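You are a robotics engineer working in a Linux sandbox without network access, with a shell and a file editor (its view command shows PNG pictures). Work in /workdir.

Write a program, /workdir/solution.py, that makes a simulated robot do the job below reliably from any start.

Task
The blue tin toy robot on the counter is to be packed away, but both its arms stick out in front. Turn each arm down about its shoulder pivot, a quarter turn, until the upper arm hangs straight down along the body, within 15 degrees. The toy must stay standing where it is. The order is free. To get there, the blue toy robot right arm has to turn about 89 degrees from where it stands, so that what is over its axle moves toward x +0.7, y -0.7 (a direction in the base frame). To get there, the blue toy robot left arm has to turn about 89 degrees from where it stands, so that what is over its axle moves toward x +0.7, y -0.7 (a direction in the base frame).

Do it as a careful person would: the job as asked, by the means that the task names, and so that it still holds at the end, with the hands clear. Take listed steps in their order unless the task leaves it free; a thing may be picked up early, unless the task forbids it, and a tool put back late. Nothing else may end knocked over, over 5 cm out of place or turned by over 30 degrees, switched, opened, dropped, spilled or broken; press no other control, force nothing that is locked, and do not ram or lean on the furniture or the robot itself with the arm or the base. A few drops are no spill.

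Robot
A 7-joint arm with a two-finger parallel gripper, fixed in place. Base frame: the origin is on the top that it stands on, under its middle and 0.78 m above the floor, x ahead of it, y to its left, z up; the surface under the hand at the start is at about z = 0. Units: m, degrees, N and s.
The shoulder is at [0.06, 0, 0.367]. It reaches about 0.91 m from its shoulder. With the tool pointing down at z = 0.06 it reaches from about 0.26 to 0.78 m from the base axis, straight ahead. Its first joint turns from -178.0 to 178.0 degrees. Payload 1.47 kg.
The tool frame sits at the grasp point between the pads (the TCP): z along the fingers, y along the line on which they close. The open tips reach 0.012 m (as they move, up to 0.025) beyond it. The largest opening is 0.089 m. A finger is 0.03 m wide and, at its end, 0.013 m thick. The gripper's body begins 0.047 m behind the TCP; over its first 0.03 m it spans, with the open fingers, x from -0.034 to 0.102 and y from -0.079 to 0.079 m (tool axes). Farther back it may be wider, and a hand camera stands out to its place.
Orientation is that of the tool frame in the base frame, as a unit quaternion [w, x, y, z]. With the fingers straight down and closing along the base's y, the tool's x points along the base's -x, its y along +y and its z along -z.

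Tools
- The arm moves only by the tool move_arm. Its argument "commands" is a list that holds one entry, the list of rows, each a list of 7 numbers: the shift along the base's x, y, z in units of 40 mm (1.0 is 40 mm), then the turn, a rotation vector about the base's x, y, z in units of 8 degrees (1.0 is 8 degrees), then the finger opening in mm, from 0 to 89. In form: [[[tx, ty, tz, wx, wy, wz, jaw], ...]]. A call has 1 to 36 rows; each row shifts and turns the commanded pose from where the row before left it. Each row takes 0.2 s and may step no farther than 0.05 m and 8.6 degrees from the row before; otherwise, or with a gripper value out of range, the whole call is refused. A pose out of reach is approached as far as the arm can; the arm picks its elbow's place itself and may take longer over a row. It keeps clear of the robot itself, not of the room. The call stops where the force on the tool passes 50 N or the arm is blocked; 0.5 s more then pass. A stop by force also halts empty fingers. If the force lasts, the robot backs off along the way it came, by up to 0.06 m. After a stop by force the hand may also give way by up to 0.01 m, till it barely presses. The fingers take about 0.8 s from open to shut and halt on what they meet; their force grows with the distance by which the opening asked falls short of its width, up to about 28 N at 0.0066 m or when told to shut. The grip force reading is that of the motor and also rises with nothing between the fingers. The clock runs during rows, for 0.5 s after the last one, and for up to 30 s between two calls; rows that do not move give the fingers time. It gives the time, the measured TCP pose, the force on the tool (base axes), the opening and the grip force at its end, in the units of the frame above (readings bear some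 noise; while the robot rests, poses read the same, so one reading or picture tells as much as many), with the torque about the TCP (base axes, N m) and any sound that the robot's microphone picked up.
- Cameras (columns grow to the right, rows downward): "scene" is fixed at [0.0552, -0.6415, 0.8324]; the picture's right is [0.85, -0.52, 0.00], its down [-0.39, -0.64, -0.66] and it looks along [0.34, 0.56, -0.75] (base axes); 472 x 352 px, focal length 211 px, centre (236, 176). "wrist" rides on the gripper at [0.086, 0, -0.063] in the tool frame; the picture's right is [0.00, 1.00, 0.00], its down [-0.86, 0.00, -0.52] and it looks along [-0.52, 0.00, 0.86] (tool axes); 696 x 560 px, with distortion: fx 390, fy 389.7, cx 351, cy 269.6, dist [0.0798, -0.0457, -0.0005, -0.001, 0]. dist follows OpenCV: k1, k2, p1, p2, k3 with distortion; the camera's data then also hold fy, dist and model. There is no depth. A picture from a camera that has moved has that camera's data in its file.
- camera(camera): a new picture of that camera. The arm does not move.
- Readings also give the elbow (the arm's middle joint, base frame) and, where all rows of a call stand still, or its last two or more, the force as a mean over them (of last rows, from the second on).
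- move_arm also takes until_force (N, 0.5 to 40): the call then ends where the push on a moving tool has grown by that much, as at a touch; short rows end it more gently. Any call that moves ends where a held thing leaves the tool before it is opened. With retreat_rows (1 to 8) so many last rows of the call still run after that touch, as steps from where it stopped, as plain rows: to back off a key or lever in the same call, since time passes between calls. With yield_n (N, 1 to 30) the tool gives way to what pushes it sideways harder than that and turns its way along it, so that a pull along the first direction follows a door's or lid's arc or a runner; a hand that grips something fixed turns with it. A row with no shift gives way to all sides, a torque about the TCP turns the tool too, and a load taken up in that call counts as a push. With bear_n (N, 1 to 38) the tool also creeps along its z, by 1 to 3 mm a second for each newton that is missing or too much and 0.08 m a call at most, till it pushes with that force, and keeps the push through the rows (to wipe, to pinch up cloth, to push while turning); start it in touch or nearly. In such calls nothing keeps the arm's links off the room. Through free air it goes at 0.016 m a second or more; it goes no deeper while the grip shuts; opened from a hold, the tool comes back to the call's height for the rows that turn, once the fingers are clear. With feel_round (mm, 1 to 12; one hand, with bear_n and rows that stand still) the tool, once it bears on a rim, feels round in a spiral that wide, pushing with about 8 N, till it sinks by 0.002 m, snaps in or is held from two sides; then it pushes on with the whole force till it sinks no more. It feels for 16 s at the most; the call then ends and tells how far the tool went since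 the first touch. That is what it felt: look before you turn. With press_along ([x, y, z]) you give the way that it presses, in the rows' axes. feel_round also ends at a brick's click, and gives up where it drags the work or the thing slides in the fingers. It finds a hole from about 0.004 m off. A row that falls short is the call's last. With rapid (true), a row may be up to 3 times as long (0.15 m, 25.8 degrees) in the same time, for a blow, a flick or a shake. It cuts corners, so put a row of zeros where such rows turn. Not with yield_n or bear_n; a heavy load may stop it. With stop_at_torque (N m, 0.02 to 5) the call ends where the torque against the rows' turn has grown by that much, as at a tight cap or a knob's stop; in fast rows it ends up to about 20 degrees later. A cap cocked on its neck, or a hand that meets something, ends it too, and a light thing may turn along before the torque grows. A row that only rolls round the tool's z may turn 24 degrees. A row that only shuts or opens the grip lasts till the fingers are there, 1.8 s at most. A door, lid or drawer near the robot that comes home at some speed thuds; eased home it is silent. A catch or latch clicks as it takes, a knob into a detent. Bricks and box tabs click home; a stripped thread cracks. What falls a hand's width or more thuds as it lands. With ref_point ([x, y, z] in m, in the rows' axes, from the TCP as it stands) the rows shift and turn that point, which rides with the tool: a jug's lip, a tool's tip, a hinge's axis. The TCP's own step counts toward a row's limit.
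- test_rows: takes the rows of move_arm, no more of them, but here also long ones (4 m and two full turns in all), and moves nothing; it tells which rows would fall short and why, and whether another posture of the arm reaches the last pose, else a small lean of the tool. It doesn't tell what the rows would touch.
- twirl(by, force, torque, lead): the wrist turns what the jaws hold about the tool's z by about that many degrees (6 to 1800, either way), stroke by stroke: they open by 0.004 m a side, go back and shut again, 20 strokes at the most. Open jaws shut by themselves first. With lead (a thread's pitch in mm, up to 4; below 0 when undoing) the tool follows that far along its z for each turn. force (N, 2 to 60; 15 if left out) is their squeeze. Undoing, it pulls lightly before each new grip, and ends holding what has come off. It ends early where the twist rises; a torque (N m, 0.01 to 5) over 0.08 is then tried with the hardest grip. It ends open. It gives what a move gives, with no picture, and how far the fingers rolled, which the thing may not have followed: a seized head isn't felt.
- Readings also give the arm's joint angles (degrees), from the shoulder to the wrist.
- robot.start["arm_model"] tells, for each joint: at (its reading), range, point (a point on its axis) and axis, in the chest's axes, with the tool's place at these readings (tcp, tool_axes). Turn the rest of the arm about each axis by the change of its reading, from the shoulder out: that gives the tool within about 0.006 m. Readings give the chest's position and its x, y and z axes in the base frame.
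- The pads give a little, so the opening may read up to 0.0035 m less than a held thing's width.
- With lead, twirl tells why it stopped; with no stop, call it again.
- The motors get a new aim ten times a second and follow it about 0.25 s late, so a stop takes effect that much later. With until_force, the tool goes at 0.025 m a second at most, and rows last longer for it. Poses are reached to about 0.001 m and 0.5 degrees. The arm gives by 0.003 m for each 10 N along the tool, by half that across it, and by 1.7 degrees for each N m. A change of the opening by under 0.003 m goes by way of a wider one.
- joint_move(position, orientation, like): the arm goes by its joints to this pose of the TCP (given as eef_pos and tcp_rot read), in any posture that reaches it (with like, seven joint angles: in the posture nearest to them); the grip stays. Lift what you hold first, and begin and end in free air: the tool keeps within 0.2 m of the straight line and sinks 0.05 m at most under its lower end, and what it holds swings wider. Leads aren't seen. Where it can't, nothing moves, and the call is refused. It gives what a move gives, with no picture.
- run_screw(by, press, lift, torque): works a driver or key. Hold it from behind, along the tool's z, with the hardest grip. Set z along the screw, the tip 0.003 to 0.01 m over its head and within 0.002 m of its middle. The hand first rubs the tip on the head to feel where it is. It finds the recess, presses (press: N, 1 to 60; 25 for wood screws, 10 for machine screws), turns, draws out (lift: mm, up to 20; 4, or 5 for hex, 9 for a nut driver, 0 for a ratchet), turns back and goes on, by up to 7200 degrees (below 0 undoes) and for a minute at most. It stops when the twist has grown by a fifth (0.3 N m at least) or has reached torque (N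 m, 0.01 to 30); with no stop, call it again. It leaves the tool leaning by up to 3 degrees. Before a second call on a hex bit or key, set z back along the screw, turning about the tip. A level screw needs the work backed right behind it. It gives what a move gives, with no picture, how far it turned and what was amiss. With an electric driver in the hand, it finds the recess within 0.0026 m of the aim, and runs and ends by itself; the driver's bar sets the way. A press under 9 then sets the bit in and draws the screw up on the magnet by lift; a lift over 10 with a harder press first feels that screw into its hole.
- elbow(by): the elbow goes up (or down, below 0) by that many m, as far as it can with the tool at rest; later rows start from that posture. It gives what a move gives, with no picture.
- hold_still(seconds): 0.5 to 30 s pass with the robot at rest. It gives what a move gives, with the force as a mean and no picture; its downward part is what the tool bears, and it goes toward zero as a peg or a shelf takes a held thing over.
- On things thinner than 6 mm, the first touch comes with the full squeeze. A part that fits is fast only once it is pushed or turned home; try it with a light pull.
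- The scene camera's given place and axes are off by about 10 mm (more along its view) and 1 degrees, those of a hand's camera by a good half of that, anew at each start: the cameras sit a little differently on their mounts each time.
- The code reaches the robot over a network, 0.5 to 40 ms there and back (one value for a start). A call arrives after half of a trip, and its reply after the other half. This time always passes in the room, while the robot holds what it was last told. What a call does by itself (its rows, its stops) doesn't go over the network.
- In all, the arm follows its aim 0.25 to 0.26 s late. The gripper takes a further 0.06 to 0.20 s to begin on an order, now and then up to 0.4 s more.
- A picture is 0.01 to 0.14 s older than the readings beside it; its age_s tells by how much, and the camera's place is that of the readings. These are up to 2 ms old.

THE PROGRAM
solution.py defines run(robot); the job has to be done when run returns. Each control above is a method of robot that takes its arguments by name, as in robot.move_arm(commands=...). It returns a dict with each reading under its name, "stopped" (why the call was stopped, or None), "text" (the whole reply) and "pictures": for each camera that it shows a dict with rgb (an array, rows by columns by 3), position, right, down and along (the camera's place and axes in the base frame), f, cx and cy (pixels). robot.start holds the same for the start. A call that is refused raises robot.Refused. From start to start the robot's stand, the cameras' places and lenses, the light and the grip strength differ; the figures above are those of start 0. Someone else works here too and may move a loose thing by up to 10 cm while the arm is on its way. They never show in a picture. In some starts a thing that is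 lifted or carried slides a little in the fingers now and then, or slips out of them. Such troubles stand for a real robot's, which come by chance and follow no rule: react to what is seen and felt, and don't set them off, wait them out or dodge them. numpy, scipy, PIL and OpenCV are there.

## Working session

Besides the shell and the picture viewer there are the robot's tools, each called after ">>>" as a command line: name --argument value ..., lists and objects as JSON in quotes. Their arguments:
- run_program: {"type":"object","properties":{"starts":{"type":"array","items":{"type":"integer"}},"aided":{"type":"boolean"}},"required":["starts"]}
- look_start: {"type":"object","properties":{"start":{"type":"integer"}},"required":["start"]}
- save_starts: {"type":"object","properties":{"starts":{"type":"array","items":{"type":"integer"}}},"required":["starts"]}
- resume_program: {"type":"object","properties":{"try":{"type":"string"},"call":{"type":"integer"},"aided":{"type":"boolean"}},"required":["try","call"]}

Start 0 reads:
t: 0.0
eef_pos: [0.3899, 0.0368, 0.4173]
tcp_rot: [0.0, 0.0, 1.0, 0.0]
force: [-1.2, -0.5, 0.3]
torque: [0.02, 0.01, 0.0]
gripper_width: 0.0886
finger_force: 0.1
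joint angles: [75.1, -49.0, -45.3, 126.6, -32.5, 92.0, -139.8]
elbow: [0.0423, -0.1996, 0.588]
chest position: [0.0001, 0.0001, 0.3669]
chest axes: [[1.0, 0.0, 0.0], [0.0, 1.0, 0.0], [0.0, 0.0, 1.0]]
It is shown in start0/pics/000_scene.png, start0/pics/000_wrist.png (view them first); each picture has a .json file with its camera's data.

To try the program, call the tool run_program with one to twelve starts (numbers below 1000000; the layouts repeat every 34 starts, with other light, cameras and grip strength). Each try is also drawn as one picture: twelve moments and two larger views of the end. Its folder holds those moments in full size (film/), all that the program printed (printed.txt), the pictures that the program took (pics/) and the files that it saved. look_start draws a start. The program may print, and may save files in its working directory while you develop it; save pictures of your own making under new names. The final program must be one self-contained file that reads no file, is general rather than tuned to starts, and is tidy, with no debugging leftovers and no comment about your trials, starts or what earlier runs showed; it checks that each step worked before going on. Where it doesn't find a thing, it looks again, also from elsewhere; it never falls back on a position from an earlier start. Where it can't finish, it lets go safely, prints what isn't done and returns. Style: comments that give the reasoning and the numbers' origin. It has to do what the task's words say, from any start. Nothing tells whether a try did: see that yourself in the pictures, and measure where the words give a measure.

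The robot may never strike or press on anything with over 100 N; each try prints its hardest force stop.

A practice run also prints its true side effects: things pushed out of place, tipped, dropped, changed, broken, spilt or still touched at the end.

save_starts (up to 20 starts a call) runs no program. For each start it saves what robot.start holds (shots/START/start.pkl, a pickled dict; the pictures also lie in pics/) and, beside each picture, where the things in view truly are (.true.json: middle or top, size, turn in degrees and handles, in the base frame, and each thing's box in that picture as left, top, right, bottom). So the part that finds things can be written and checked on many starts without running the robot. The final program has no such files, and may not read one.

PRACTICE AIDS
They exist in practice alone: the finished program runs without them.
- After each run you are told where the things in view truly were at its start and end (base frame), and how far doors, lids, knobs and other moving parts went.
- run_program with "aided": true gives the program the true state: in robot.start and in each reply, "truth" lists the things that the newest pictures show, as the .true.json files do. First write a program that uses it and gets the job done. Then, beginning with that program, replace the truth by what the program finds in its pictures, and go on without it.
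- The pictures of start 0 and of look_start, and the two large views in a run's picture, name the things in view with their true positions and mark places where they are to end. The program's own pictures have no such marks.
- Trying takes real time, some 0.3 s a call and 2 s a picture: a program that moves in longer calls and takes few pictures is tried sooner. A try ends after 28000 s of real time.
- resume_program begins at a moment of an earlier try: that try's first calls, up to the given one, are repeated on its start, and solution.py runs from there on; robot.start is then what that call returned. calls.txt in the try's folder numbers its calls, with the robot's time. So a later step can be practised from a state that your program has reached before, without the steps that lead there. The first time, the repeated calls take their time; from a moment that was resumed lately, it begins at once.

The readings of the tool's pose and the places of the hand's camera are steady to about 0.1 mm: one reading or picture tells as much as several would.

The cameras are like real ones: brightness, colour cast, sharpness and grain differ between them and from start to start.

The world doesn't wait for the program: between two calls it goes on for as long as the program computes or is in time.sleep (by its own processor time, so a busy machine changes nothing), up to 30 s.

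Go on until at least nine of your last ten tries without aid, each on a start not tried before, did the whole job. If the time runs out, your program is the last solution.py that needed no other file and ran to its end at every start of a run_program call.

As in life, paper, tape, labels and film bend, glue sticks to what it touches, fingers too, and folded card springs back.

```bash
cd /workdir; ls -laR . | head -50; cat start0/pics/*.json
```

```text
.:
total 16
drwxr-xr-x  4 agent agent 4096 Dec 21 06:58 .
drwxr-xr-x 22 root  root  4096 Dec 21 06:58 ..
drwxr-xr-x  2 agent agent 4096 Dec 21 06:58 pics
drwxr-xr-x  3 agent agent 4096 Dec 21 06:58 start0

./pics:
total 8
drwxr-xr-x 2 agent agent 4096 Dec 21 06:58 .
drwxr-xr-x 4 agent agent 4096 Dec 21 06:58 ..

./start0:
total 12
drwxr-xr-x 3 agent agent 4096 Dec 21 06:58 .
drwxr-xr-x 4 agent agent 4096 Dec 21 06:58 ..
drwxr-xr-x 2 agent agent 4096 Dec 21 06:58 pics

./start0/pics:
total 760
drwxr-xr-x 2 agent agent   4096 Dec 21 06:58 .
drwxr-xr-x 3 agent agent   4096 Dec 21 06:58 ..
-rw-r--r-- 1 agent agent    197 Jan  1  1970 000_scene.json
-rw-r--r-- 1 agent agent 239722 Jan  1  1970 000_scene.png
-rw-r--r-- 1 agent agent    272 Jan  1  1970 000_wrist.json
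-rw-r--r-- 1 agent agent 516523 Jan  1  1970 000_wrist.png
{"position": [0.0552, -0.6415, 0.8324], "right": [0.853, -0.5219, 0.0], "down": [-0.3926, -0.6416, -0.6589], "along": [0.3439, 0.5621, -0.7522], "f": 210.9, "cx": 236.0, "cy": 176.0, "age_s": 0.04}{"position": [0.3045, 0.0371, 0.481], "right": [0.0014, 1.0, 0.0016], "down": [0.8557, -0.0021, 0.5175], "along": [0.5175, 0.0007, -0.8557], "f": 390.0, "cx": 351.0, "cy": 269.6, "fy": 389.7, "dist": [0.0798, -0.0457, -0.0005, -0.001, 0], "model": "radial", "age_s": 0.05}
```

View /workdir/start0/pics/000_scene.png

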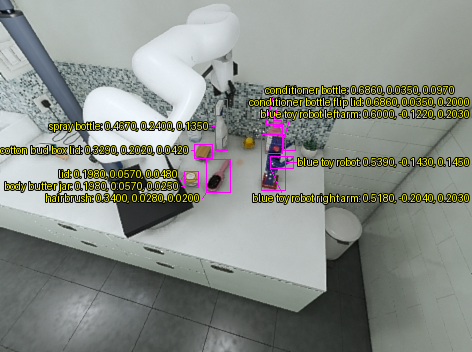

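View /workdir/start0/pics/000_wrist.png

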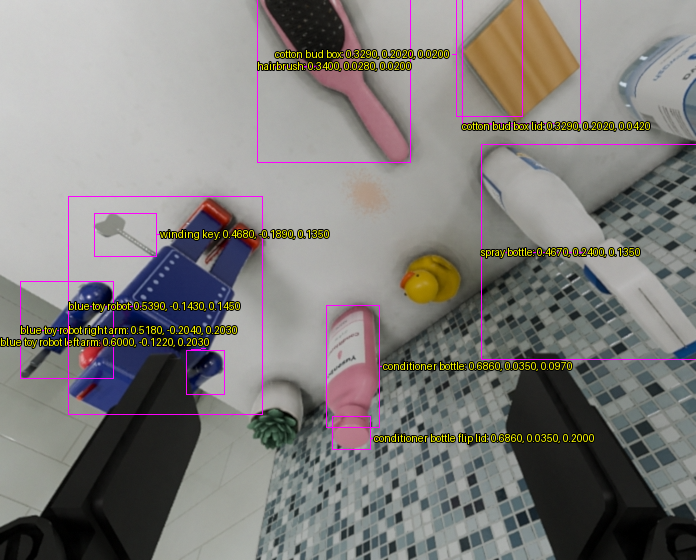

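>>> save_starts --starts '[0,1,2,3,4,5,6,7,8,9,10,11,12,13,14,15,16,17,18,19]'

```text
shots/0: start.pkl, pics/000_scene.true.json, pics/000_wrist.true.json
shots/1: start.pkl, pics/000_scene.true.json, pics/000_wrist.true.json
shots/2: start.pkl, pics/000_scene.true.json, pics/000_wrist.true.json
shots/3: start.pkl, pics/000_scene.true.json, pics/000_wrist.true.json
shots/4: start.pkl, pics/000_scene.true.json, pics/000_wrist.true.json
shots/5: start.pkl, pics/000_scene.true.json, pics/000_wrist.true.json
shots/6: start.pkl, pics/000_scene.true.json, pics/000_wrist.true.json
shots/7: start.pkl, pics/000_scene.true.json, pics/000_wrist.true.json
shots/8: start.pkl, pics/000_scene.true.json, pics/000_wrist.true.json
shots/9: start.pkl, pics/000_scene.true.json, pics/000_wrist.true.json
shots/10: start.pkl, pics/000_scene.true.json, pics/000_wrist.true.json
shots/11: start.pkl, pics/000_scene.true.json, pics/000_wrist.true.json
shots/12: start.pkl, pics/000_scene.true.json, pics/000_wrist.true.json
shots/13: start.pkl, pics/000_scene.true.json, pics/000_wrist.true.json
shots/14: start.pkl, pics/000_scene.true.json, pics/000_wrist.true.json
shots/15: start.pkl, pics/000_scene.true.json, pics/000_wrist.true.json
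shots/16: start.pkl, pics/000_scene.true.json, pics/000_wrist.true.json
shots/17: start.pkl, pics/000_scene.true.json, pics/000_wrist.true.json
shots/18: start.pkl, pics/000_scene.true.json, pics/000_wrist.true.json
shots/19: start.pkl, pics/000_scene.true.json, pics/000_wrist.true.json
```

>>> look_start --start 1

```text
t: 0.0
eef_pos: [0.3615, -0.0392, 0.4428]
tcp_rot: [0.0, 0.0, 1.0, 0.0]
force: [0.0, -0.7, 0.1]
torque: [-0.01, -0.02, -0.02]
gripper_width: 0.089
finger_force: 0.0
joint angles: [71.1, -60.3, -42.3, 124.8, -37.1, 104.2, -143.7]
elbow: [0.0176, -0.2363, 0.5438]
chest position: [0.0, -0.0001, 0.367]
chest axes: [[1.0, -0.0002, 0.0], [0.0002, 1.0, 0.0], [0.0, 0.0, 1.0]]
pictures: runs/002_start1/pics/000_scene.png, runs/002_start1/pics/000_wrist.png
```

>>> save_starts --starts '[20,21,22,23,24,25,26,27,28,29,30,31,32,33]'

```text
shots/20: start.pkl, pics/000_scene.true.json, pics/000_wrist.true.json
shots/21: start.pkl, pics/000_scene.true.json, pics/000_wrist.true.json
shots/22: start.pkl, pics/000_scene.true.json, pics/000_wrist.true.json
shots/23: start.pkl, pics/000_scene.true.json, pics/000_wrist.true.json
shots/24: start.pkl, pics/000_scene.true.json, pics/000_wrist.true.json
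shots/25: start.pkl, pics/000_scene.true.json, pics/000_wrist.true.json
shots/26: start.pkl, pics/000_scene.true.json, pics/000_wrist.true.json
shots/27: start.pkl, pics/000_scene.true.json, pics/000_wrist.true.json
shots/28: start.pkl, pics/000_scene.true.json, pics/000_wrist.true.json
shots/29: start.pkl, pics/000_scene.true.json, pics/000_wrist.true.json
shots/30: start.pkl, pics/000_scene.true.json, pics/000_wrist.true.json
shots/31: start.pkl, pics/000_scene.true.json, pics/000_wrist.true.json
shots/32: start.pkl, pics/000_scene.true.json, pics/000_wrist.true.json
shots/33: start.pkl, pics/000_scene.true.json, pics/000_wrist.true.json
```

```bash
cd /workdir; ls shots/0 shots/0/pics; cat shots/0/pics/000_scene.true.json; echo; cat shots/0/pics/000_wrist.true.json; python -c "
import pickle
d=pickle.load(open('shots/0/start.pkl','rb'))
for k,v in d.items():
    if k!='pictures': print(k,':',v)
for k,v in d['pictures'].items(): print(k,{a:(b if a!='rgb' else b.shape) for a,b in v.items()})
"; nproc; free -g; python -V; pip list 2>/dev/null
```

```text
shots/0:
pics
start.pkl

shots/0/pics:
000_scene.json
000_scene.png
000_scene.true.json
000_wrist.json
000_wrist.png
000_wrist.true.json
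{"time_s": 0.0, "things": [{"name": "blue toy robot right arm", "centre": [0.518, -0.204, 0.203], "moves": "turns", "axis": [-0.71, -0.71, 0.0], "pivot": [0.497, -0.182, 0.205], "now": 89.1, "shut_open": [0.0, 120.0], "box": [270, 156, 293, 168]}, {"name": "blue toy robot left arm", "centre": [0.6, -0.122, 0.203], "moves": "turns", "axis": [-0.71, -0.71, 0.0], "pivot": [0.578, -0.101, 0.205], "now": 89.1, "shut_open": [0.0, 120.0], "box": [283, 139, 295, 150]}, {"name": "blue toy robot", "centre": [0.539, -0.143, 0.145], "size": [0.088, 0.078, 0.289], "yaw": 45.0, "tilt": 0, "foot_top_z": [0.0, 0.289], "box": [261, 134, 285, 190]}, {"name": "conditioner bottle flip lid", "centre": [0.686, 0.035, 0.2], "handles": [[0.67, 0.019, 0.196]], "moves": "turns", "axis": [-0.71, 0.71, 0.0], "pivot": [0.7, 0.05, 0.196], "now": -0.0, "shut_open": [0.0, 150.0], "box": [273, 120, 281, 126]}, {"name": "winding key", "centre": [0.468, -0.189, 0.135], "handles": [[0.462, -0.194, 0.135]], "moves": "turns", "axis": [0.71, 0.71, 0.0], "pivot": [0.462, -0.194, 0.135], "now": -0.0, "shut_open": [0.0, 360.0]}, {"name": "spray bottle", "centre": [0.467, 0.24, 0.135], "size": [0.111, 0.058, 0.27], "yaw": -135.0, "tilt": 0, "foot_top_z": [0.0, 0.27], "box": [215, 99, 227, 150]}, {"name": "hairbrush", "centre": [0.34, 0.028, 0.02], "size": [0.234, 0.068, 0.04], "yaw": -143.0, "tilt": 3, "foot_top_z": [-0.002, 0.042], "handles": [[0.396, 0.07, 0.009]], "box": [206, 159, 230, 192]}, {"name": "cotton bud box lid", "centre": [0.329, 0.202, 0.042], "size": [0.092, 0.072, 0.011], "yaw": 45.0, "tilt": 0, "foot_top_z": [0.036, 0.047], "box": [194, 144, 212, 158]}, {"name": "lid", "centre": [0.198, 0.057, 0.048], "size": [0.072, 0.072, 0.01], "yaw": -45.0, "tilt": 0, "foot_top_z": [0.044, 0.053], "box": [184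, 171, 198, 183]}, {"name": "cotton bud box", "centre": [0.329, 0.202, 0.02], "size": [0.09, 0.07, 0.04], "yaw": 45.0, "tilt": 0, "foot_top_z": [0.0, 0.04]}, {"name": "conditioner bottle", "centre": [0.686, 0.035, 0.097], "size": [0.076, 0.044, 0.195], "yaw": -45.0, "tilt": 0, "foot_top_z": [0.0, 0.195], "box": [265, 124, 282, 153]}, {"name": "body butter jar", "centre": [0.198, 0.057, 0.025], "size": [0.064, 0.064, 0.049], "yaw": -45.0, "tilt": 0, "foot_top_z": [0.0, 0.049], "box": [185, 179, 198, 187]}]}
{"time_s": 0.0, "things": [{"name": "blue toy robot right arm", "centre": [0.518, -0.204, 0.203], "moves": "turns", "axis": [-0.71, -0.71, 0.0], "pivot": [0.497, -0.182, 0.205], "now": 89.1, "shut_open": [0.0, 120.0], "box": [20, 281, 113, 378]}, {"name": "blue toy robot left arm", "centre": [0.6, -0.122, 0.203], "moves": "turns", "axis": [-0.71, -0.71, 0.0], "pivot": [0.578, -0.101, 0.205], "now": 89.1, "shut_open": [0.0, 120.0], "box": [186, 350, 224, 394]}, {"name": "blue toy robot", "centre": [0.539, -0.143, 0.145], "size": [0.088, 0.078, 0.289], "yaw": 45.0, "tilt": 0, "foot_top_z": [0.0, 0.289], "box": [68, 196, 262, 414]}, {"name": "conditioner bottle flip lid", "centre": [0.686, 0.035, 0.2], "handles": [[0.67, 0.019, 0.196]], "moves": "turns", "axis": [-0.71, 0.71, 0.0], "pivot": [0.7, 0.05, 0.196], "now": -0.0, "shut_open": [0.0, 150.0], "box": [332, 416, 370, 449]}, {"name": "winding key", "centre": [0.468, -0.189, 0.135], "handles": [[0.462, -0.194, 0.135]], "moves": "turns", "axis": [0.71, 0.71, 0.0], "pivot": [0.462, -0.194, 0.135], "now": -0.0, "shut_open": [0.0, 360.0], "box": [94, 213, 156, 256]}, {"name": "spray bottle", "centre": [0.467, 0.24, 0.135], "size": [0.111, 0.058, 0.27], "yaw": -135.0, "tilt": 0, "foot_top_z": [0.0, 0.27], "box": [481, 144,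 701, 359]}, {"name": "hairbrush", "centre": [0.34, 0.028, 0.02], "size": [0.234, 0.068, 0.04], "yaw": -143.0, "tilt": 3, "foot_top_z": [-0.002, 0.042], "handles": [[0.396, 0.07, 0.009]], "box": [257, -24, 410, 162]}, {"name": "cotton bud box lid", "centre": [0.329, 0.202, 0.042], "size": [0.092, 0.072, 0.011], "yaw": 45.0, "tilt": 0, "foot_top_z": [0.036, 0.047], "box": [462, -14, 580, 123]}, {"name": "lid", "centre": [0.198, 0.057, 0.048], "size": [0.072, 0.072, 0.01], "yaw": -45.0, "tilt": 0, "foot_top_z": [0.044, 0.053]}, {"name": "cotton bud box", "centre": [0.329, 0.202, 0.02], "size": [0.09, 0.07, 0.04], "yaw": 45.0, "tilt": 0, "foot_top_z": [0.0, 0.04], "box": [456, -9, 522, 116]}, {"name": "conditioner bottle", "centre": [0.686, 0.035, 0.097], "size": [0.076, 0.044, 0.195], "yaw": -45.0, "tilt": 0, "foot_top_z": [0.0, 0.195], "box": [326, 305, 379, 427]}, {"name": "body butter jar", "centre": [0.198, 0.057, 0.025], "size": [0.064, 0.064, 0.049], "yaw": -45.0, "tilt": 0, "foot_top_z": [0.0, 0.049]}]}stopped : None
text : t: 0.0
eef_pos: [0.3899, 0.0368, 0.4173]
tcp_rot: [0.0, 0.0, 1.0, 0.0]
force: [-1.2, -0.5, 0.3]
torque: [0.02, 0.01, 0.0]
gripper_width: 0.0886
finger_force: 0.1
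joint angles: [75.1, -49.0, -45.3, 126.6, -32.5, 92.0, -139.8]
elbow: [0.0423, -0.1996, 0.588]
chest position: [0.0001, 0.0001, 0.3669]
chest axes: [[1.0, 0.0, 0.0], [0.0, 1.0, 0.0], [0.0, 0.0, 1.0]]
t : 0.0
eef_pos : [0.3899, 0.0368, 0.4173]
tcp_rot : [0.0, 0.0, 1.0, 0.0]
force : [-1.2, -0.5, 0.3]
torque : [0.02, 0.01, 0.0]
gripper_width : 0.0886
finger_force : 0.1
joint angles : [75.1, -49.0, -45.3, 126.6, -32.5, 92.0, -139.8]
elbow : [0.0423, -0.1996, 0.588]
chest position : [0.0001, 0.0001, 0.3669]
chest axes : [[1.0, 0.0, 0.0], [0.0, 1.0, 0.0], [0.0, 0.0, 1.0]]
arm_model : {'at': [75.1, -49.03, -45.35, 126.6, -32.52, 92.01, -139.75], 'range': [[-175.0, 175.0], [-116.0, 118.0], [-175.0, 175.0], [-3.0, 181.0], [-175.0, 175.0], [-95.0, 178.0], [-175.0, 175.0]], 'point': [[0.06, 0.0, 0.0], [0.06, 0.0, 0.0], [0.0031, -0.2138, 0.1921], [0.0454, -0.2, 0.22], [0.3318, -0.0122, 0.2974], [0.3318, -0.0122, 0.2974], [0.3899, 0.0369, 0.2004]], 'axis': [[0.0, 0.0, 1.0], [-0.9664, 0.2572, 0.0], [-0.1942, -0.7297, 0.6557], [-0.5592, 0.6315, 0.5371], [0.7628, 0.6456, 0.0352], [-0.646, 0.7633, -0.0001], [0.0001, -0.0001, -1.0]], 'slides': [False, False, False, False, False, False, False], 'tcp': [0.3899, 0.0369, 0.0506], 'tool_axes': [[-1.0, 0.0001, -0.0001], [0.0001, 1.0, -0.0001], [0.0001, -0.0001, -1.0]]}
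scene {'position': array([ 0.0552, -0.6415,  0.8324]), 'right': array([ 0.853 , -0.5219,  0.    ]), 'down': array([-0.3926, -0.6416, -0.6589]), 'along': array([ 0.3439,  0.5621, -0.7522]), 'f': 210.9, 'cx': 236.0, 'cy': 176.0, 'age_s': 0.04, 'rgb': (352, 472, 3)}
wrist {'position': array([0.3045, 0.0371, 0.481 ]), 'right': array([0.0014, 1.    , 0.0016]), 'down': array([ 0.8557, -0.0021,  0.5175]), 'along': array([ 5.175e-01,  7.000e-04, -8.557e-01]), 'f': 390.0, 'cx': 351.0, 'cy': 269.6, 'fy': 389.7, 'dist': array([ 0.0798, -0.0457, -0.0005, -0.001 ,  0.    ]), 'model': 'radial', 'age_s': 0.05, 'rgb': (560, 696, 3)}
2
               total        used        free      shared  buff/cache   available
Mem:               3           0           3           0           0           3
Swap:              0           0           0
Python 3.13.15
```

View /workdir/runs/002_start1/pics/000_scene.png

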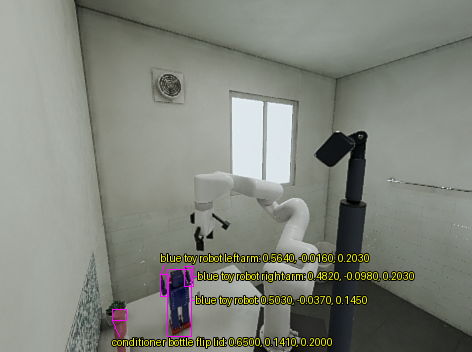

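View /workdir/runs/002_start1/pics/000_wrist.png

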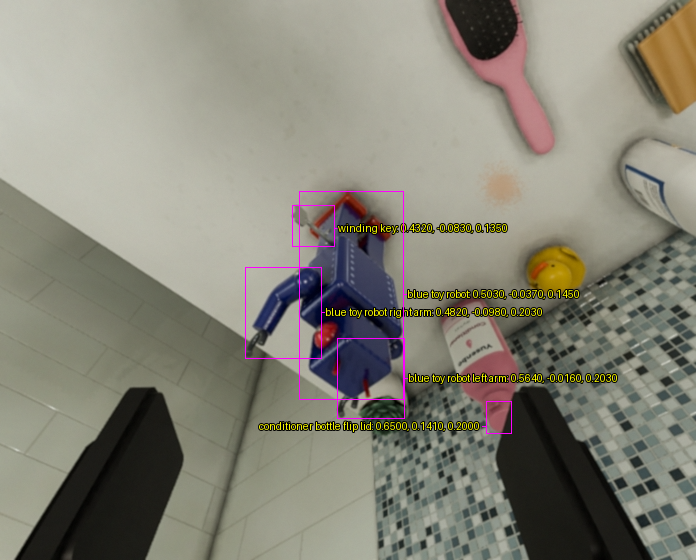

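```bash
cd /workdir; cat > tab.py <<'E'
import json,pickle,numpy as np
for s in range(34):
    th={}
    for c in ('scene','wrist'):
        for t in json.load(open(f'shots/{s}/pics/000_{c}.true.json'))['things']: th.setdefault(t['name'],t)
    d=pickle.load(open(f'shots/{s}/start.pkl','rb'))
    print('---',s,'eef',d['eef_pos'],d['tcp_rot'],'scene',d['pictures']['scene']['position'],d['pictures']['scene']['f'],d['pictures']['scene']['rgb'].shape, d['pictures']['wrist']['f'],d['pictures']['wrist']['rgb'].shape)
    for n,t in th.items():
        if 'toy' in n or 'key' in n: print('   ',n,{k:v for k,v in t.items() if k not in('name','box','moves','tilt')})
    print('    others:',[(n,t['centre'][:2],t.get('foot_top_z',[0,0])[1]) for n,t in th.items() if not('toy' in n or 'key' in n)])
E
python tab.py | cut -c1-700 | head -120
```

```text
--- 0 eef [0.3899, 0.0368, 0.4173] [0.0, 0.0, 1.0, 0.0] scene [ 0.0552 -0.6415  0.8324] 210.9 (352, 472, 3) 390.0 (560, 696, 3)
    blue toy robot right arm {'centre': [0.518, -0.204, 0.203], 'axis': [-0.71, -0.71, 0.0], 'pivot': [0.497, -0.182, 0.205], 'now': 89.1, 'shut_open': [0.0, 120.0]}
    blue toy robot left arm {'centre': [0.6, -0.122, 0.203], 'axis': [-0.71, -0.71, 0.0], 'pivot': [0.578, -0.101, 0.205], 'now': 89.1, 'shut_open': [0.0, 120.0]}
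    blue toy robot {'centre': [0.539, -0.143, 0.145], 'size': [0.088, 0.078, 0.289], 'yaw': 45.0, 'foot_top_z': [0.0, 0.289]}
    winding key {'centre': [0.468, -0.189, 0.135], 'handles': [[0.462, -0.194, 0.135]], 'axis': [0.71, 0.71, 0.0], 'pivot': [0.462, -0.194, 0.135], 'now': -0.0, 'shut_open': [0.0, 360.0]}
    others: [('conditioner bottle flip lid', [0.686, 0.035], 0), ('spray bottle', [0.467, 0.24], 0.27), ('hairbrush', [0.34, 0.028], 0.042), ('cotton bud box lid', [0.329, 0.202], 0.047), ('lid', [0.198, 0.057], 0.053), ('cotton bud box', [0.329, 0.202], 0.04), ('conditioner bottle', [0.686, 0.035], 0.195), ('body butter jar', [0.198, 0.057], 0.049)]
--- 1 eef [0.3615, -0.0392, 0.4428] [0.0, 0.0, 1.0, 0.0] scene [0.0536 0.6355 0.8414] 189.2 (352, 472, 3) 390.0 (560, 696, 3)
    blue toy robot right arm {'centre': [0.482, -0.098, 0.203], 'axis': [-0.71, -0.71, 0.0], 'pivot': [0.462, -0.076, 0.205], 'now': 89.1, 'shut_open': [0.0, 120.0]}
    blue toy robot left arm {'centre': [0.564, -0.016, 0.203], 'axis': [-0.71, -0.71, 0.0], 'pivot': [0.542, 0.005, 0.205], 'now': 89.1, 'shut_open': [0.0, 120.0]}
    winding key {'centre': [0.432, -0.083, 0.135], 'handles': [[0.426, -0.088, 0.135]], 'axis': [0.71, 0.71, 0.0], 'pivot': [0.427, -0.088, 0.135], 'now': -0.0, 'shut_open': [0.0, 360.0]}
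    blue toy robot {'centre': [0.503, -0.037, 0.145], 'size': [0.088, 0.078, 0.289], 'yaw': 45.0, 'foot_top_z': [0.0, 0.289]}
    others: [('conditioner bottle flip lid', [0.65, 0.141], 0)]
--- 2 eef [0.3733, -0.2398, 0.4386] [0.0, 0.0, 1.0, 0.0] scene [0.0526 0.6364 0.8379] 202.0 (352, 472, 3) 390.0 (560, 696, 3)
    blue toy robot right arm {'centre': [0.518, -0.133, 0.203], 'axis': [-0.71, -0.71, 0.0], 'pivot': [0.497, -0.111, 0.205], 'now': 89.1, 'shut_open': [0.0, 120.0]}
    blue toy robot left arm {'centre': [0.6, -0.051, 0.203], 'axis': [-0.71, -0.71, 0.0], 'pivot': [0.578, -0.031, 0.205], 'now': 89.1, 'shut_open': [0.0, 120.0]}
    winding key {'centre': [0.468, -0.118, 0.135], 'handles': [[0.462, -0.124, 0.135]], 'axis': [0.71, 0.71, 0.0], 'pivot': [0.462, -0.123, 0.135], 'now': -0.0, 'shut_open': [0.0, 360.0]}
    blue toy robot {'centre': [0.539, -0.072, 0.145], 'size': [0.088, 0.078, 0.289], 'yaw': 45.0, 'foot_top_z': [0.0, 0.289]}
    others: []
--- 3 eef [0.3777, 0.1034, 0.3595] [0.0, 0.0, 1.0, 0.0] scene [ 0.3998 -0.4896  0.6728] 215.9 (352, 472, 3) 390.0 (560, 696, 3)
    blue toy robot right arm {'centre': [0.518, -0.204, 0.203], 'axis': [-0.71, -0.71, 0.0], 'pivot': [0.497, -0.182, 0.205], 'now': 89.1, 'shut_open': [0.0, 120.0]}
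    blue toy robot left arm {'centre': [0.6, -0.122, 0.203], 'axis': [-0.71, -0.71, 0.0], 'pivot': [0.578, -0.101, 0.205], 'now': 89.1, 'shut_open': [0.0, 120.0]}
    blue toy robot {'centre': [0.539, -0.143, 0.145], 'size': [0.088, 0.078, 0.289], 'yaw': 45.0, 'foot_top_z': [0.0, 0.289]}
    winding key {'centre': [0.468, -0.189, 0.135], 'handles': [[0.462, -0.195, 0.135]], 'axis': [0.71, 0.71, 0.0], 'pivot': [0.462, -0.194, 0.135], 'now': -0.0, 'shut_open': [0.0, 360.0]}
    others: [('spray bottle', [0.467, 0.24], 0.27), ('cotton bud box lid', [0.329, 0.201], 0.047), ('conditioner bottle flip lid', [0.686, 0.035], 0), ('lid', [0.198, 0.057], 0.053), ('cotton bud box', [0.329, 0.201], 0.04), ('hairbrush', [0.34, 0.028], 0.042), ('mouthwash bottle', [0.354, 0.368], 0.213), ('body butter jar', [0.198, 0.057], 0.049), ('rubber duck', [0.594, 0.141], 0.075), ('conditioner bottle', [0.686, 0.035], 0.195), ('toothbrush', [0.163, 0.177], 0.017), ('tumbler', [0.212, 0.354], 0.092)]
--- 4 eef [0.4404, -0.2183, 0.43] [0.0, 0.0, 1.0, 0.0] scene [0.0566 0.6376 0.8385] 197.9 (352, 472, 3) 390.0 (560, 696, 3)
    blue toy robot right arm {'centre': [0.482, -0.098, 0.203], 'axis': [-0.71, -0.71, 0.0], 'pivot': [0.462, -0.076, 0.205], 'now': 89.1, 'shut_open': [0.0, 120.0]}
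    blue toy robot left arm {'centre': [0.564, -0.016, 0.203], 'axis': [-0.71, -0.71, 0.0], 'pivot': [0.542, 0.005, 0.205], 'now': 89.1, 'shut_open': [0.0, 120.0]}
    winding key {'centre': [0.432, -0.083, 0.135], 'handles': [[0.426, -0.088, 0.135]], 'axis': [0.71, 0.71, 0.0], 'pivot': [0.427, -0.088, 0.135], 'now': -0.0, 'shut_open': [0.0, 360.0]}
    blue toy robot {'centre': [0.503, -0.037, 0.145], 'size': [0.088, 0.078, 0.289], 'yaw': 45.0, 'foot_top_z': [0.0, 0.289]}
    others: []
--- 5 eef [0.4114, -0.1358, 0.3949] [0.0, 0.0, 1.0, 0.0] scene [0.0572 0.4905 0.8345] 188.9 (352, 472, 3) 390.0 (560, 696, 3)
    blue toy robot right arm {'centre': [0.518, -0.133, 0.203], 'axis': [-0.71, -0.71, 0.0], 'pivot': [0.497, -0.111, 0.205], 'now': 89.1, 'shut_open': [0.0, 120.0]}
    blue toy robot left arm {'centre': [0.6, -0.051, 0.203], 'axis': [-0.71, -0.71, 0.0], 'pivot': [0.578, -0.031, 0.205], 'now': 89.1, 'shut_open': [0.0, 120.0]}
    winding key {'centre': [0.468, -0.118, 0.135], 'handles': [[0.462, -0.124, 0.135]], 'axis': [0.71, 0.71, 0.0], 'pivot': [0.462, -0.123, 0.135], 'now': -0.0, 'shut_open': [0.0, 360.0]}
    blue toy robot {'centre': [0.539, -0.072, 0.145], 'size': [0.088, 0.078, 0.289], 'yaw': 45.0, 'foot_top_z': [0.0, 0.289]}
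    others: [('conditioner bottle flip lid', [0.686, 0.106], 0)]
--- 6 eef [0.3222, 0.1533, 0.3976] [0.0, 0.0, 1.0, 0.0] scene [ 0.3983 -0.4872  0.6761] 182.0 (352, 472, 3) 390.0 (560, 696, 3)
    blue toy robot right arm {'centre': [0.518, -0.204, 0.203], 'axis': [-0.71, -0.71, 0.0], 'pivot': [0.497, -0.182, 0.205], 'now': 89.1, 'shut_open': [0.0, 120.0]}
    blue toy robot left arm {'centre': [0.6, -0.122, 0.203], 'axis': [-0.71, -0.71, 0.0], 'pivot': [0.578, -0.101, 0.205], 'now': 89.1, 'shut_open': [0.0, 120.0]}
    others: [('spray bottle trigger', [0.493, 0.266], 0), ('lid', [0.354, 0.368], 0.217), ('spray bottle', [0.467, 0.24], 0.27), ('cotton bud box lid', [0.329, 0.202], 0.047), ('mouthwash bottle', [0.354, 0.368], 0.213), ('cotton bud box', [0.329, 0.202], 0.04), ('body butter jar', [0.198, 0.057], 0.049), ('hairbrush', [0.34, 0.028], 0.042), ('soap pump', [0.067, 0.378], 0), ('toothbrush', [0.163, 0.177], 0.017), ('conditioner bottle flip lid', [0.686, 0.035], 0), ('tumbler', [0.212, 0.354], 0.092)]
--- 7 eef [0.4175, 0.2811, 0.4339] [0.0, 0.0, 1.0, 0.0] scene [0.0612 0.4931 0.8365] 219.5 (352, 472, 3) 390.0 (560, 696, 3)
    blue toy robot right arm {'centre': [0.482, -0.097, 0.203], 'axis': [-0.71, -0.71, 0.0], 'pivot': [0.462, -0.076, 0.205], 'now': 89.1, 'shut_open': [0.0, 120.0]}
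    blue toy robot left arm {'centre': [0.564, -0.016, 0.203], 'axis': [-0.71, -0.71, 0.0], 'pivot': [0.542, 0.005, 0.205], 'now': 89.1, 'shut_open': [0.0, 120.0]}
    blue toy robot {'centre': [0.503, -0.037, 0.145], 'size': [0.088, 0.078, 0.289], 'yaw': 45.0, 'foot_top_z': [0.0, 0.289]}
    others: [('lid', [0.318, 0.474], 0.217), ('spray bottle', [0.431, 0.346], 0.27), ('conditioner bottle flip lid', [0.65, 0.141], 0), ('cotton bud box lid', [0.293, 0.308], 0.047), ('mouthwash bottle', [0.318, 0.474], 0.213), ('rubber duck', [0.559, 0.247], 0.075), ('conditioner bottle', [0.651, 0.141], 0.195)]
--- 8 eef [0.3339, -0.1402, 0.4437] [0.0, 0.0, 1.0, 0.0] scene [0.057 0.641 0.834] 219.5 (352, 472, 3) 390.0 (560, 696, 3)
    blue toy robot right arm {'centre': [0.518, -0.133, 0.203], 'axis': [-0.71, -0.71, 0.0], 'pivot': [0.497, -0.111, 0.205], 'now': 89.1, 'shut_open': [0.0, 120.0]}
    blue toy robot left arm {'centre': [0.6, -0.051, 0.203], 'axis': [-0.71, -0.71, 0.0], 'pivot': [0.578, -0.031, 0.205], 'now': 89.1, 'shut_open': [0.0, 120.0]}
    winding key {'centre': [0.468, -0.118, 0.135], 'handles': [[0.462, -0.124, 0.135]], 'axis': [0.71, 0.71, 0.0], 'pivot': [0.462, -0.123, 0.135], 'now': -0.0, 'shut_open': [0.0, 360.0]}
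    blue toy robot {'centre': [0.539, -0.072, 0.145], 'size': [0.088, 0.078, 0.289], 'yaw': 45.0, 'foot_top_z': [0.0, 0.289]}
    others: []
--- 9 eef [0.3796, -0.3487, 0.3786] [0.001, 0.0, 1.0, 0.0] scene [0.0599 0.4891 0.8405] 178.5 (352, 472, 3) 390.0 (560, 696, 3)
    blue toy robot right arm {'centre': [0.518, -0.204, 0.203], 'axis': [-0.71, -0.71, 0.0], 'pivot': [0.497, -0.182, 0.205], 'now': 89.1, 'shut_open': [0.0, 120.0]}
    blue toy robot left arm {'centre': [0.6, -0.122, 0.203], 'axis': [-0.71, -0.71, 0.0], 'pivot': [0.578, -0.101, 0.205], 'now': 89.1, 'shut_open': [0.0, 120.0]}
    winding key {'centre': [0.468, -0.189, 0.135], 'handles': [[0.462, -0.195, 0.135]], 'axis': [0.71, 0.71, 0.0], 'pivot': [0.462, -0.194, 0.135], 'now': -0.0, 'shut_open': [0.0, 360.0]}
    blue toy robot {'centre': [0.539, -0.143, 0.145], 'size': [0.088, 0.078, 0.289], 'yaw': 45.0, 'foot_top_z': [0.0, 0.289]}
    others: []
--- 10 eef [0.4131, -0.1065, 0.3742] [0.0, 0.0, 1.0, 0.0] scene [0.0624 0.4956 0.8365] 212.9 (352, 472, 3) 390.0 (560, 696, 3)
    blue toy robot right arm {'centre': [0.482, -0.098, 0.203], 'axis': [-0.71, -0.71, 0.0], 'pivot': [0.462, -0.076, 0.205], 'now': 89.1, 'shut_open': [0.0, 120.0]}
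    blue toy robot left arm {'centre': [0.564, -0.016, 0.203], 'axis': [-0.71, -0.71, 0.0], 'pivot': [0.542, 0.005, 0.205], 'now': 89.1, 'shut_open': [0.0, 120.0]}
    winding key {'centre': [0.432, -0.083, 0.135], 'handles': [[0.426, -0.088, 0.135]], 'axis': [0.71, 0.71, 0.0], 'pivot': [0.427, -0.088, 0.135], 'now': -0.0, 'shut_open': [0.0, 360.0]}
    blue toy robot {'centre': [0.503, -0.037, 0.145], 'size': [0.088, 0.078, 0.289], 'yaw': 45.0, 'foot_top_z': [0.0, 0.289]}
    others: [('conditioner bottle flip lid', [0.65, 0.141], 0), ('conditioner bottle', [0.651, 0.141], 0.195), ('hairbrush', [0.305, 0.134], 0.042)]
--- 11 eef [0.267, -0.2743, 0.4075] [0.0, 0.0, 1.0, 0.0] scene [0.2245 0.4892 0.8343] 220.3 (352, 472, 3) 390.0 (560, 696, 3)
    blue toy robot right arm {'centre': [0.518, -0.133, 0.203], 'axis': [-0.71, -0.71, 0.0], 'pivot': [0.497, -0.111, 0.205], 'now': 89.1, 'shut_open': [0.0, 120.0]}
    blue toy robot left arm {'centre': [0.6, -0.051, 0.203], 'axis': [-0.71, -0.71, 0.0], 'pivot': [0.578, -0.03, 0.205], 'now': 89.1, 'shut_open': [0.0, 120.0]}
    winding key {'centre': [0.468, -0.118, 0.135], 'handles': [[0.462, -0.124, 0.135]], 'axis': [0.71, 0.71, 0.0], 'pivot': [0.462, -0.123, 0.135], 'now': -0.0, 'shut_open': [0.0, 360.0]}
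    blue toy robot {'centre': [0.539, -0.072, 0.145], 'size': [0.088, 0.078, 0.289], 'yaw': 45.0, 'foot_top_z': [0.0, 0.289]}
    others: []
--- 12 eef [0.4098, 0.215, 0.3461] [0.0, 0.0, 1.0, 0.0] scene [ 0.2169 -0.6365  0.8377] 189.8 (352, 472, 3) 390.0 (560, 696, 3)
    blue toy robot right arm {'centre': [0.518, -0.133, 0.203], 'axis': [-0.71, -0.71, 0.0], 'pivot': [0.497, -0.111, 0.205], 'now': 89.1, 'shut_open': [0.0, 120.0]}
    blue toy robot left arm {'centre': [0.6, -0.051, 0.203], 'axis': [-0.71, -0.71, 0.0], 'pivot': [0.578, -0.031, 0.205], 'now': 89.1, 'shut_open': [0.0, 120.0]}
    blue toy robot {'centre': [0.539, -0.072, 0.145], 'size': [0.088, 0.078, 0.289], 'yaw': 45.0, 'foot_top_z': [0.0, 0.289]}
    others: [('lid', [0.354, 0.438], 0.217), ('spray bottle', [0.467, 0.311], 0.27), ('cotton bud box lid', [0.329, 0.272], 0.047), ('conditioner bottle flip lid', [0.686, 0.106], 0), ('mouthwash bottle', [0.354, 0.438], 0.213), ('hairbrush', [0.34, 0.098], 0.042), ('rubber duck', [0.594, 0.212], 0.075), ('conditioner bottle', [0.686, 0.106], 0.195), ('body butter jar', [0.198, 0.127], 0.049), ('tumbler', [0.212, 0.424], 0.092), ('toothbrush', [0.163, 0.247], 0.017)]
--- 13 eef [0.3464, -0.3071, 0.4142] [0.0, 0.0, 1.0, 0.0] scene [0.055  0.4871 0.8376] 232.2 (352, 472, 3) 390.0 (560, 696, 3)
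    blue toy robot right arm {'centre': [0.518, -0.133, 0.203], 'axis': [-0.71, -0.71, 0.0], 'pivot': [0.497, -0.111, 0.205], 'now': 89.1, 'shut_open': [0.0, 120.0]}
    blue toy robot left arm {'centre': [0.6, -0.051, 0.203], 'axis': [-0.71, -0.71, 0.0], 'pivot': [0.578, -0.031, 0.205], 'now': 89.1, 'shut_open': [0.0, 120.0]}
    winding key {'centre': [0.468, -0.118, 0.135], 'handles': [[0.462, -0.124, 0.135]], 'axis': [0.71, 0.71, 0.0], 'pivot': [0.462, -0.123, 0.135], 'now': -0.0, 'shut_open': [0.0, 360.0]}
    blue toy robot {'centre': [0.539, -0.072, 0.145], 'size': [0.088, 0.078, 0.289], 'yaw': 45.0, 'foot_top_z': [0.0, 0.289]}
    others: []
--- 14 eef [0.3521, 0.119, 0.4434] [0.0, 0.0, 1.0, 0.0] scene [0.0588 0.6383 0.6803] 182.5 (352, 472, 3) 390.0 (560, 696, 3)
    blue toy robot right arm {'centre': [0.518, -0.133, 0.203], 'axis': [-0.71, -0.71, 0.0], 'pivot': [0.497, -0.111, 0.205], 'now': 89.1, 'shut_open': [0.0, 120.0]}
    blue toy robot left arm {'centre': [0.6, -0.051, 0.203], 'axis': [-0.71, -0.71, 0.0], 'pivot': [0.578, -0.03, 0.205], 'now': 89.1, 'shut_open': [0.0, 120.0]}
    winding key {'centre': [0.468, -0.118, 0.135], 'handles': [[0.462, -0.124, 0.135]], 'axis': [0.71, 0.71, 0.0], 'pivot': [0.462, -0.123, 0.135], 'now': -0.0, 'shut_open': [0.0, 360.0]}
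    blue toy robot {'centre': [0.539, -0.072, 0.145], 'size': [0.088, 0.078, 0.289], 'yaw': 45.0, 'foot_top_z': [0.0, 0.289]}
    others: [('spray bottle trigger', [0.493, 0.337], 0), ('lid', [0.354, 0.438], 0.217), ('conditioner bottle flip lid', [0.686, 0.106], 0), ('spray bottle', [0.467, 0.311], 0.27), ('cotton bud box lid', [0.329, 0.272], 0.047), ('hairbrush', [0.34, 0.098], 0.042)]
--- 15 eef [0.4317, -0.0399, 0.3414] [0.0, 0.0, 1.0, 0.0] scene [0.0608 0.6458 0.6741] 194.2 (352, 472, 3) 390.0 (560, 696, 3)
    blue toy robot right arm {'centre': [0.518, -0.133, 0.203], 'axis': [-0.71, -0.71, 0.0], 'pivot': [0.497, -0.111, 0.205], 'now': 89.1, 'shut_open': [0.0, 120.0]}
    blue toy robot left arm {'centre': [0.6, -0.051, 0.203], 'axis': [-0.71, -0.71, 0.0], 'pivot': [0.578, -0.031, 0.205], 'now': 89.1, 'shut_open': [0.0, 120.0]}
    winding key {'centre': [0.468, -0.118, 0.135], 'handles': [[0.462, -0.124, 0.135]], 'axis': [0.71, 0.71, 0.0], 'pivot': [0.462, -0.123, 0.135], 'now': -0.0, 'shut_open': [0.0, 360.0]}
    blue toy robot {'centre': [0.539, -0.072, 0.145], 'size': [0.088, 0.078, 0.289], 'yaw': 45.0, 'foot_top_z': [0.0, 0.289]}
    others: [('conditioner bottle flip lid', [0.686, 0.106], 0), ('hairbrush', [0.34, 0.098], 0.042), ('conditioner bottle', [0.686, 0.106], 0.195), ('lid', [0.198, 0.127], 0.053), ('spray bottle', [0.467, 0.311], 0.27), ('body butter jar', [0.198, 0.127], 0.049), ('rubber duck', [0.594, 0.212], 0.075), ('cotton bud box lid', [0.329, 0.272], 0.047)]
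--- 16 eef [0.3645, 0.1429, 0.3835] [0.0, 0.0, 1.0, 0.0] scene [ 0.4083 -0.6378  0.6803] 190.2 (352, 472, 3) 390.0 (560, 696, 3)
    blue toy robot right arm {'centre': [0.518, -0.133, 0.203], 'axis': [-0.71, -0.71, 0.0], 'pivot': [0.497, -0.111, 0.205], 'now': 89.1, 'shut_open': [0.0, 120.0]}
    blue toy robot left arm {'centre': [0.6, -0.051, 0.203], 'axis': [-0.71, -0.71, 0.0], 'pivot': [0.578, -0.031, 0.205], 'now': 89.1, 'shut_open': [0.0, 120.0]}
    blue toy robot {'centre': [0.539, -0.072, 0.145], 'size': [0.088, 0.078, 0.289], 'yaw': 45.0, 'foot_top_z': [0.0, 0.289]}
    winding key {'centre': [0.468, -0.118, 0.135], 'handles': [[0.462, -0.124, 0.135]], 'axis': [0.71, 0.71, 0.0], 'pivot': [0.462, -0.123, 0.135], 'now': -0.0, 'shut_open': [0.0, 360.0]}
    others: [('lid', [0.354, 0.438], 0.217), ('spray bottle', [0.467, 0.311], 0.27), ('cotton bud box lid', [0.329, 0.272], 0.047), ('conditioner bottle flip lid', [0.686, 0.106], 0), ('hairbrush', [0.34, 0.098], 0.042), ('cotton bud box', [0.329, 0.272], 0.04), ('body butter jar', [0.198, 0.127], 0.049), ('mouthwash bottle', [0.354, 0.438], 0.213), ('rubber duck', [0.594, 0.212], 0.075), ('conditioner bottle', [0.686, 0.106], 0.195), ('toothbrush', [0.163, 0.247], 0.017)]
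--- 17 eef [0.482, 0.0514, 0.3488] [0.0, 0.0, 1.0, 0.0] scene [0.0503 0.6343 0.6777] 185.3 (352, 472, 3) 390.0 (560, 696, 3)
    blue toy robot right arm {'centre': [0.518, -0.133, 0.203], 'axis': [-0.71, -0.71, 0.0], 'pivot': [0.497, -0.111, 0.205], 'now': 89.1, 'shut_open': [0.0, 120.0]}
    blue toy robot left arm {'centre': [0.6, -0.051, 0.203], 'axis': [-0.71, -0.71, 0.0], 'pivot': [0.578, -0.031, 0.205], 'now': 89.1, 'shut_open': [0.0, 120.0]}
    blue toy robot {'centre': [0.539, -0.072, 0.145], 'size': [0.088, 0.078, 0.289], 'yaw': 45.0, 'foot_top_z': [0.0, 0.289]}
    winding key {'centre': [0.468, -0.118, 0.135], 'handles': [[0.462, -0.124, 0.135]], 'axis': [0.71, 0.71, 0.0], 'pivot': [0.462, -0.123, 0.135], 'now': -0.0, 'shut_open': [0.0, 360.0]}
    others: [('conditioner bottle flip lid', [0.686, 0.106], 0), ('spray bottle trigger', [0.493, 0.337], 0), ('conditioner bottle', [0.686, 0.106], 0.195), ('spray bottle', [0.467, 0.311], 0.27), ('hairbrush', [0.34, 0.098], 0.042), ('rubber duck', [0.594, 0.212], 0.075), ('cotton bud box lid', [0.329, 0.272], 0.047), ('lid', [0.198, 0.127], 0.053), ('cotton bud', [0.347, 0.254], 0.009), ('cotton bud box', [0.329, 0.272], 0.04), ('body butter jar', [0.198, 0.127], 0.049)]
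--- 18 eef [0.4138, 0.2448, 0.4099] [0.0, 0.0, 1.0, 0.0] scene [0.0615 0.4979 0.6742] 181.8 (352, 472, 3) 390.0 (560, 696, 3)
    blue toy robot right arm {'centre': [0.518, -0.133, 0.203], 'axis': [-0.71, -0.71, 0.0], 'pivot': [0.497, -0.111, 0.205], 'now': 89.1, 'shut_open': [0.0, 120.0]}
    blue toy robot left arm {'centre': [0.6, -0.051, 0.203], 'axis': [-0.71, -0.71, 0.0], 'pivot': [0.578, -0.031, 0.205], 'now': 89.1, 'shut_open': [0.0, 120.0]}
    blue toy robot {'centre': [0.539, -0.072, 0.145], 'size': [0.088, 0.078, 0.289], 'yaw': 45.0, 'foot_top_z': [0.0, 0.289]}
    others: [('spray bottle trigger', [0.493, 0.337], 0), ('lid', [0.354, 0.438], 0.217), ('spray bottle', [0.467, 0.311], 0.27), ('conditioner bottle flip lid', [0.686, 0.106], 0), ('cotton bud box lid', [0.329, 0.272], 0.047), ('mouthwash bottle', [0.354, 0.438], 0.213), ('cotton bud box', [0.329, 0.272], 0.04), ('rubber duck', [0.594, 0.212], 0.075), ('hairbrush', [0.34, 0.098], 0.042), ('conditioner bottle', [0.686, 0.106], 0.195)]
--- 19 eef [0.381, 0.0911, 0.4024] [0.0, 0.0, 1.0, 0.0] scene [0.0523 0.6386 0.6742] 227.6 (352, 472, 3) 390.0 (560, 696, 3)
    blue toy robot right arm {'centre': [0.518, -0.133, 0.203], 'axis': [-0.71, -0.71, 0.0], 'pivot': [0.497, -0.111, 0.205], 'now': 89.1, 'shut_open': [0.0, 120.0]}
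    blue toy robot left arm {'centre': [0.6, -0.051, 0.203], 'axis': [-0.71, -0.71, 0.0], 'pivot': [0.578, -0.031, 0.205], 'now': 89.1, 'shut_open': [0.0, 120.0]}
    winding key {'centre': [0.468, -0.118, 0.135], 'handles': [[0.462, -0.124, 0.135]], 'axis': [0.71, 0.71, 0.0], 'pivot': [0.462, -0.123, 0.135], 'now': -0.0, 'shut_open': [0.0, 360.0]}
    blue toy robot {'centre': [0.539, -0.072, 0.145], 'size': [0.088, 0.078, 0.289], 'yaw': 45.0, 'foot_top_z': [0.0, 0.289]}
    others: [('spray bottle trigger', [0.493, 0.337], 0), ('conditioner bottle flip lid', [0.686, 0.106], 0), ('spray bottle', [0.467, 0.311], 0.27), ('hairbrush', [0.34, 0.098], 0.042), ('lid', [0.198, 0.127], 0.053), ('cotton bud box lid', [0.329, 0.272], 0.047), ('body butter jar', [0.198, 0.127], 0.049), ('cotton bud box', [0.329, 0.272], 0.04), ('conditioner bottle', [0.686, 0.106], 0.195)]
--- 20 eef [0.3854, -0.2409, 0.4342] [0.0, 0.0, 1.0, 0.0] scene [0.0493 0.6371 0.8361] 231.9 (352, 472, 3) 390.0 (560, 696, 3)
    blue toy robot right arm {'centre': [0.518, -0.133, 0.203], 'axis': [-0.71, -0.71, 0.0], 'pivot': [0.497, -0.111, 0.205], 'now': 89.1, 'shut_open': [0.0, 120.0]}
    blue toy robot left arm {'centre': [0.6, -0.051, 0.203], 'axis': [-0.71, -0.71, 0.0], 'pivot': [0.578, -0.031, 0.205], 'now': 89.1, 'shut_open': [0.0, 120.0]}
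    winding key {'centre': [0.468, -0.118, 0.135], 'handles': [[0.462, -0.124, 0.135]], 'axis': [0.71, 0.71, 0.0], 'pivot': [0.462, -0.123, 0.135], 'now': -0.0, 'shut_open': [0.0, 360.0]}
    blue toy robot {'centre': [0.539, -0.072, 0.145], 'size': [0.088, 0.078, 0.289], 'yaw': 45.0, 'foot_top_z': [0.0, 0.289]}
```

```bash
cd /workdir; cat > mont.py <<'E'
import pickle,numpy as np,cv2
for c,(w,h,n) in dict(wrist=(348,280,6),scene=(354,264,6)).items():
  for part in range(2):
    ims=[]
    for s in range(part*18,min(34,part*18+18)):
        d=pickle.load(open(f'shots/{s}/start.pkl','rb'))
        im=cv2.resize(d['pictures'][c]['rgb'],(w,h),interpolation=cv2.INTER_AREA)[:,:,::-1].copy()
        cv2.putText(im,str(s),(5,20),0,0.7,(0,255,255),2); ims.append(im)
    while len(ims)%n: ims.append(ims[0]*0)
    cv2.imwrite(f'm_{c}{part}.png',np.vstack([np.hstack(ims[i:i+n]) for i in range(0,len(ims),n)]))
E
python mont.py
```

```text
(no output)
```

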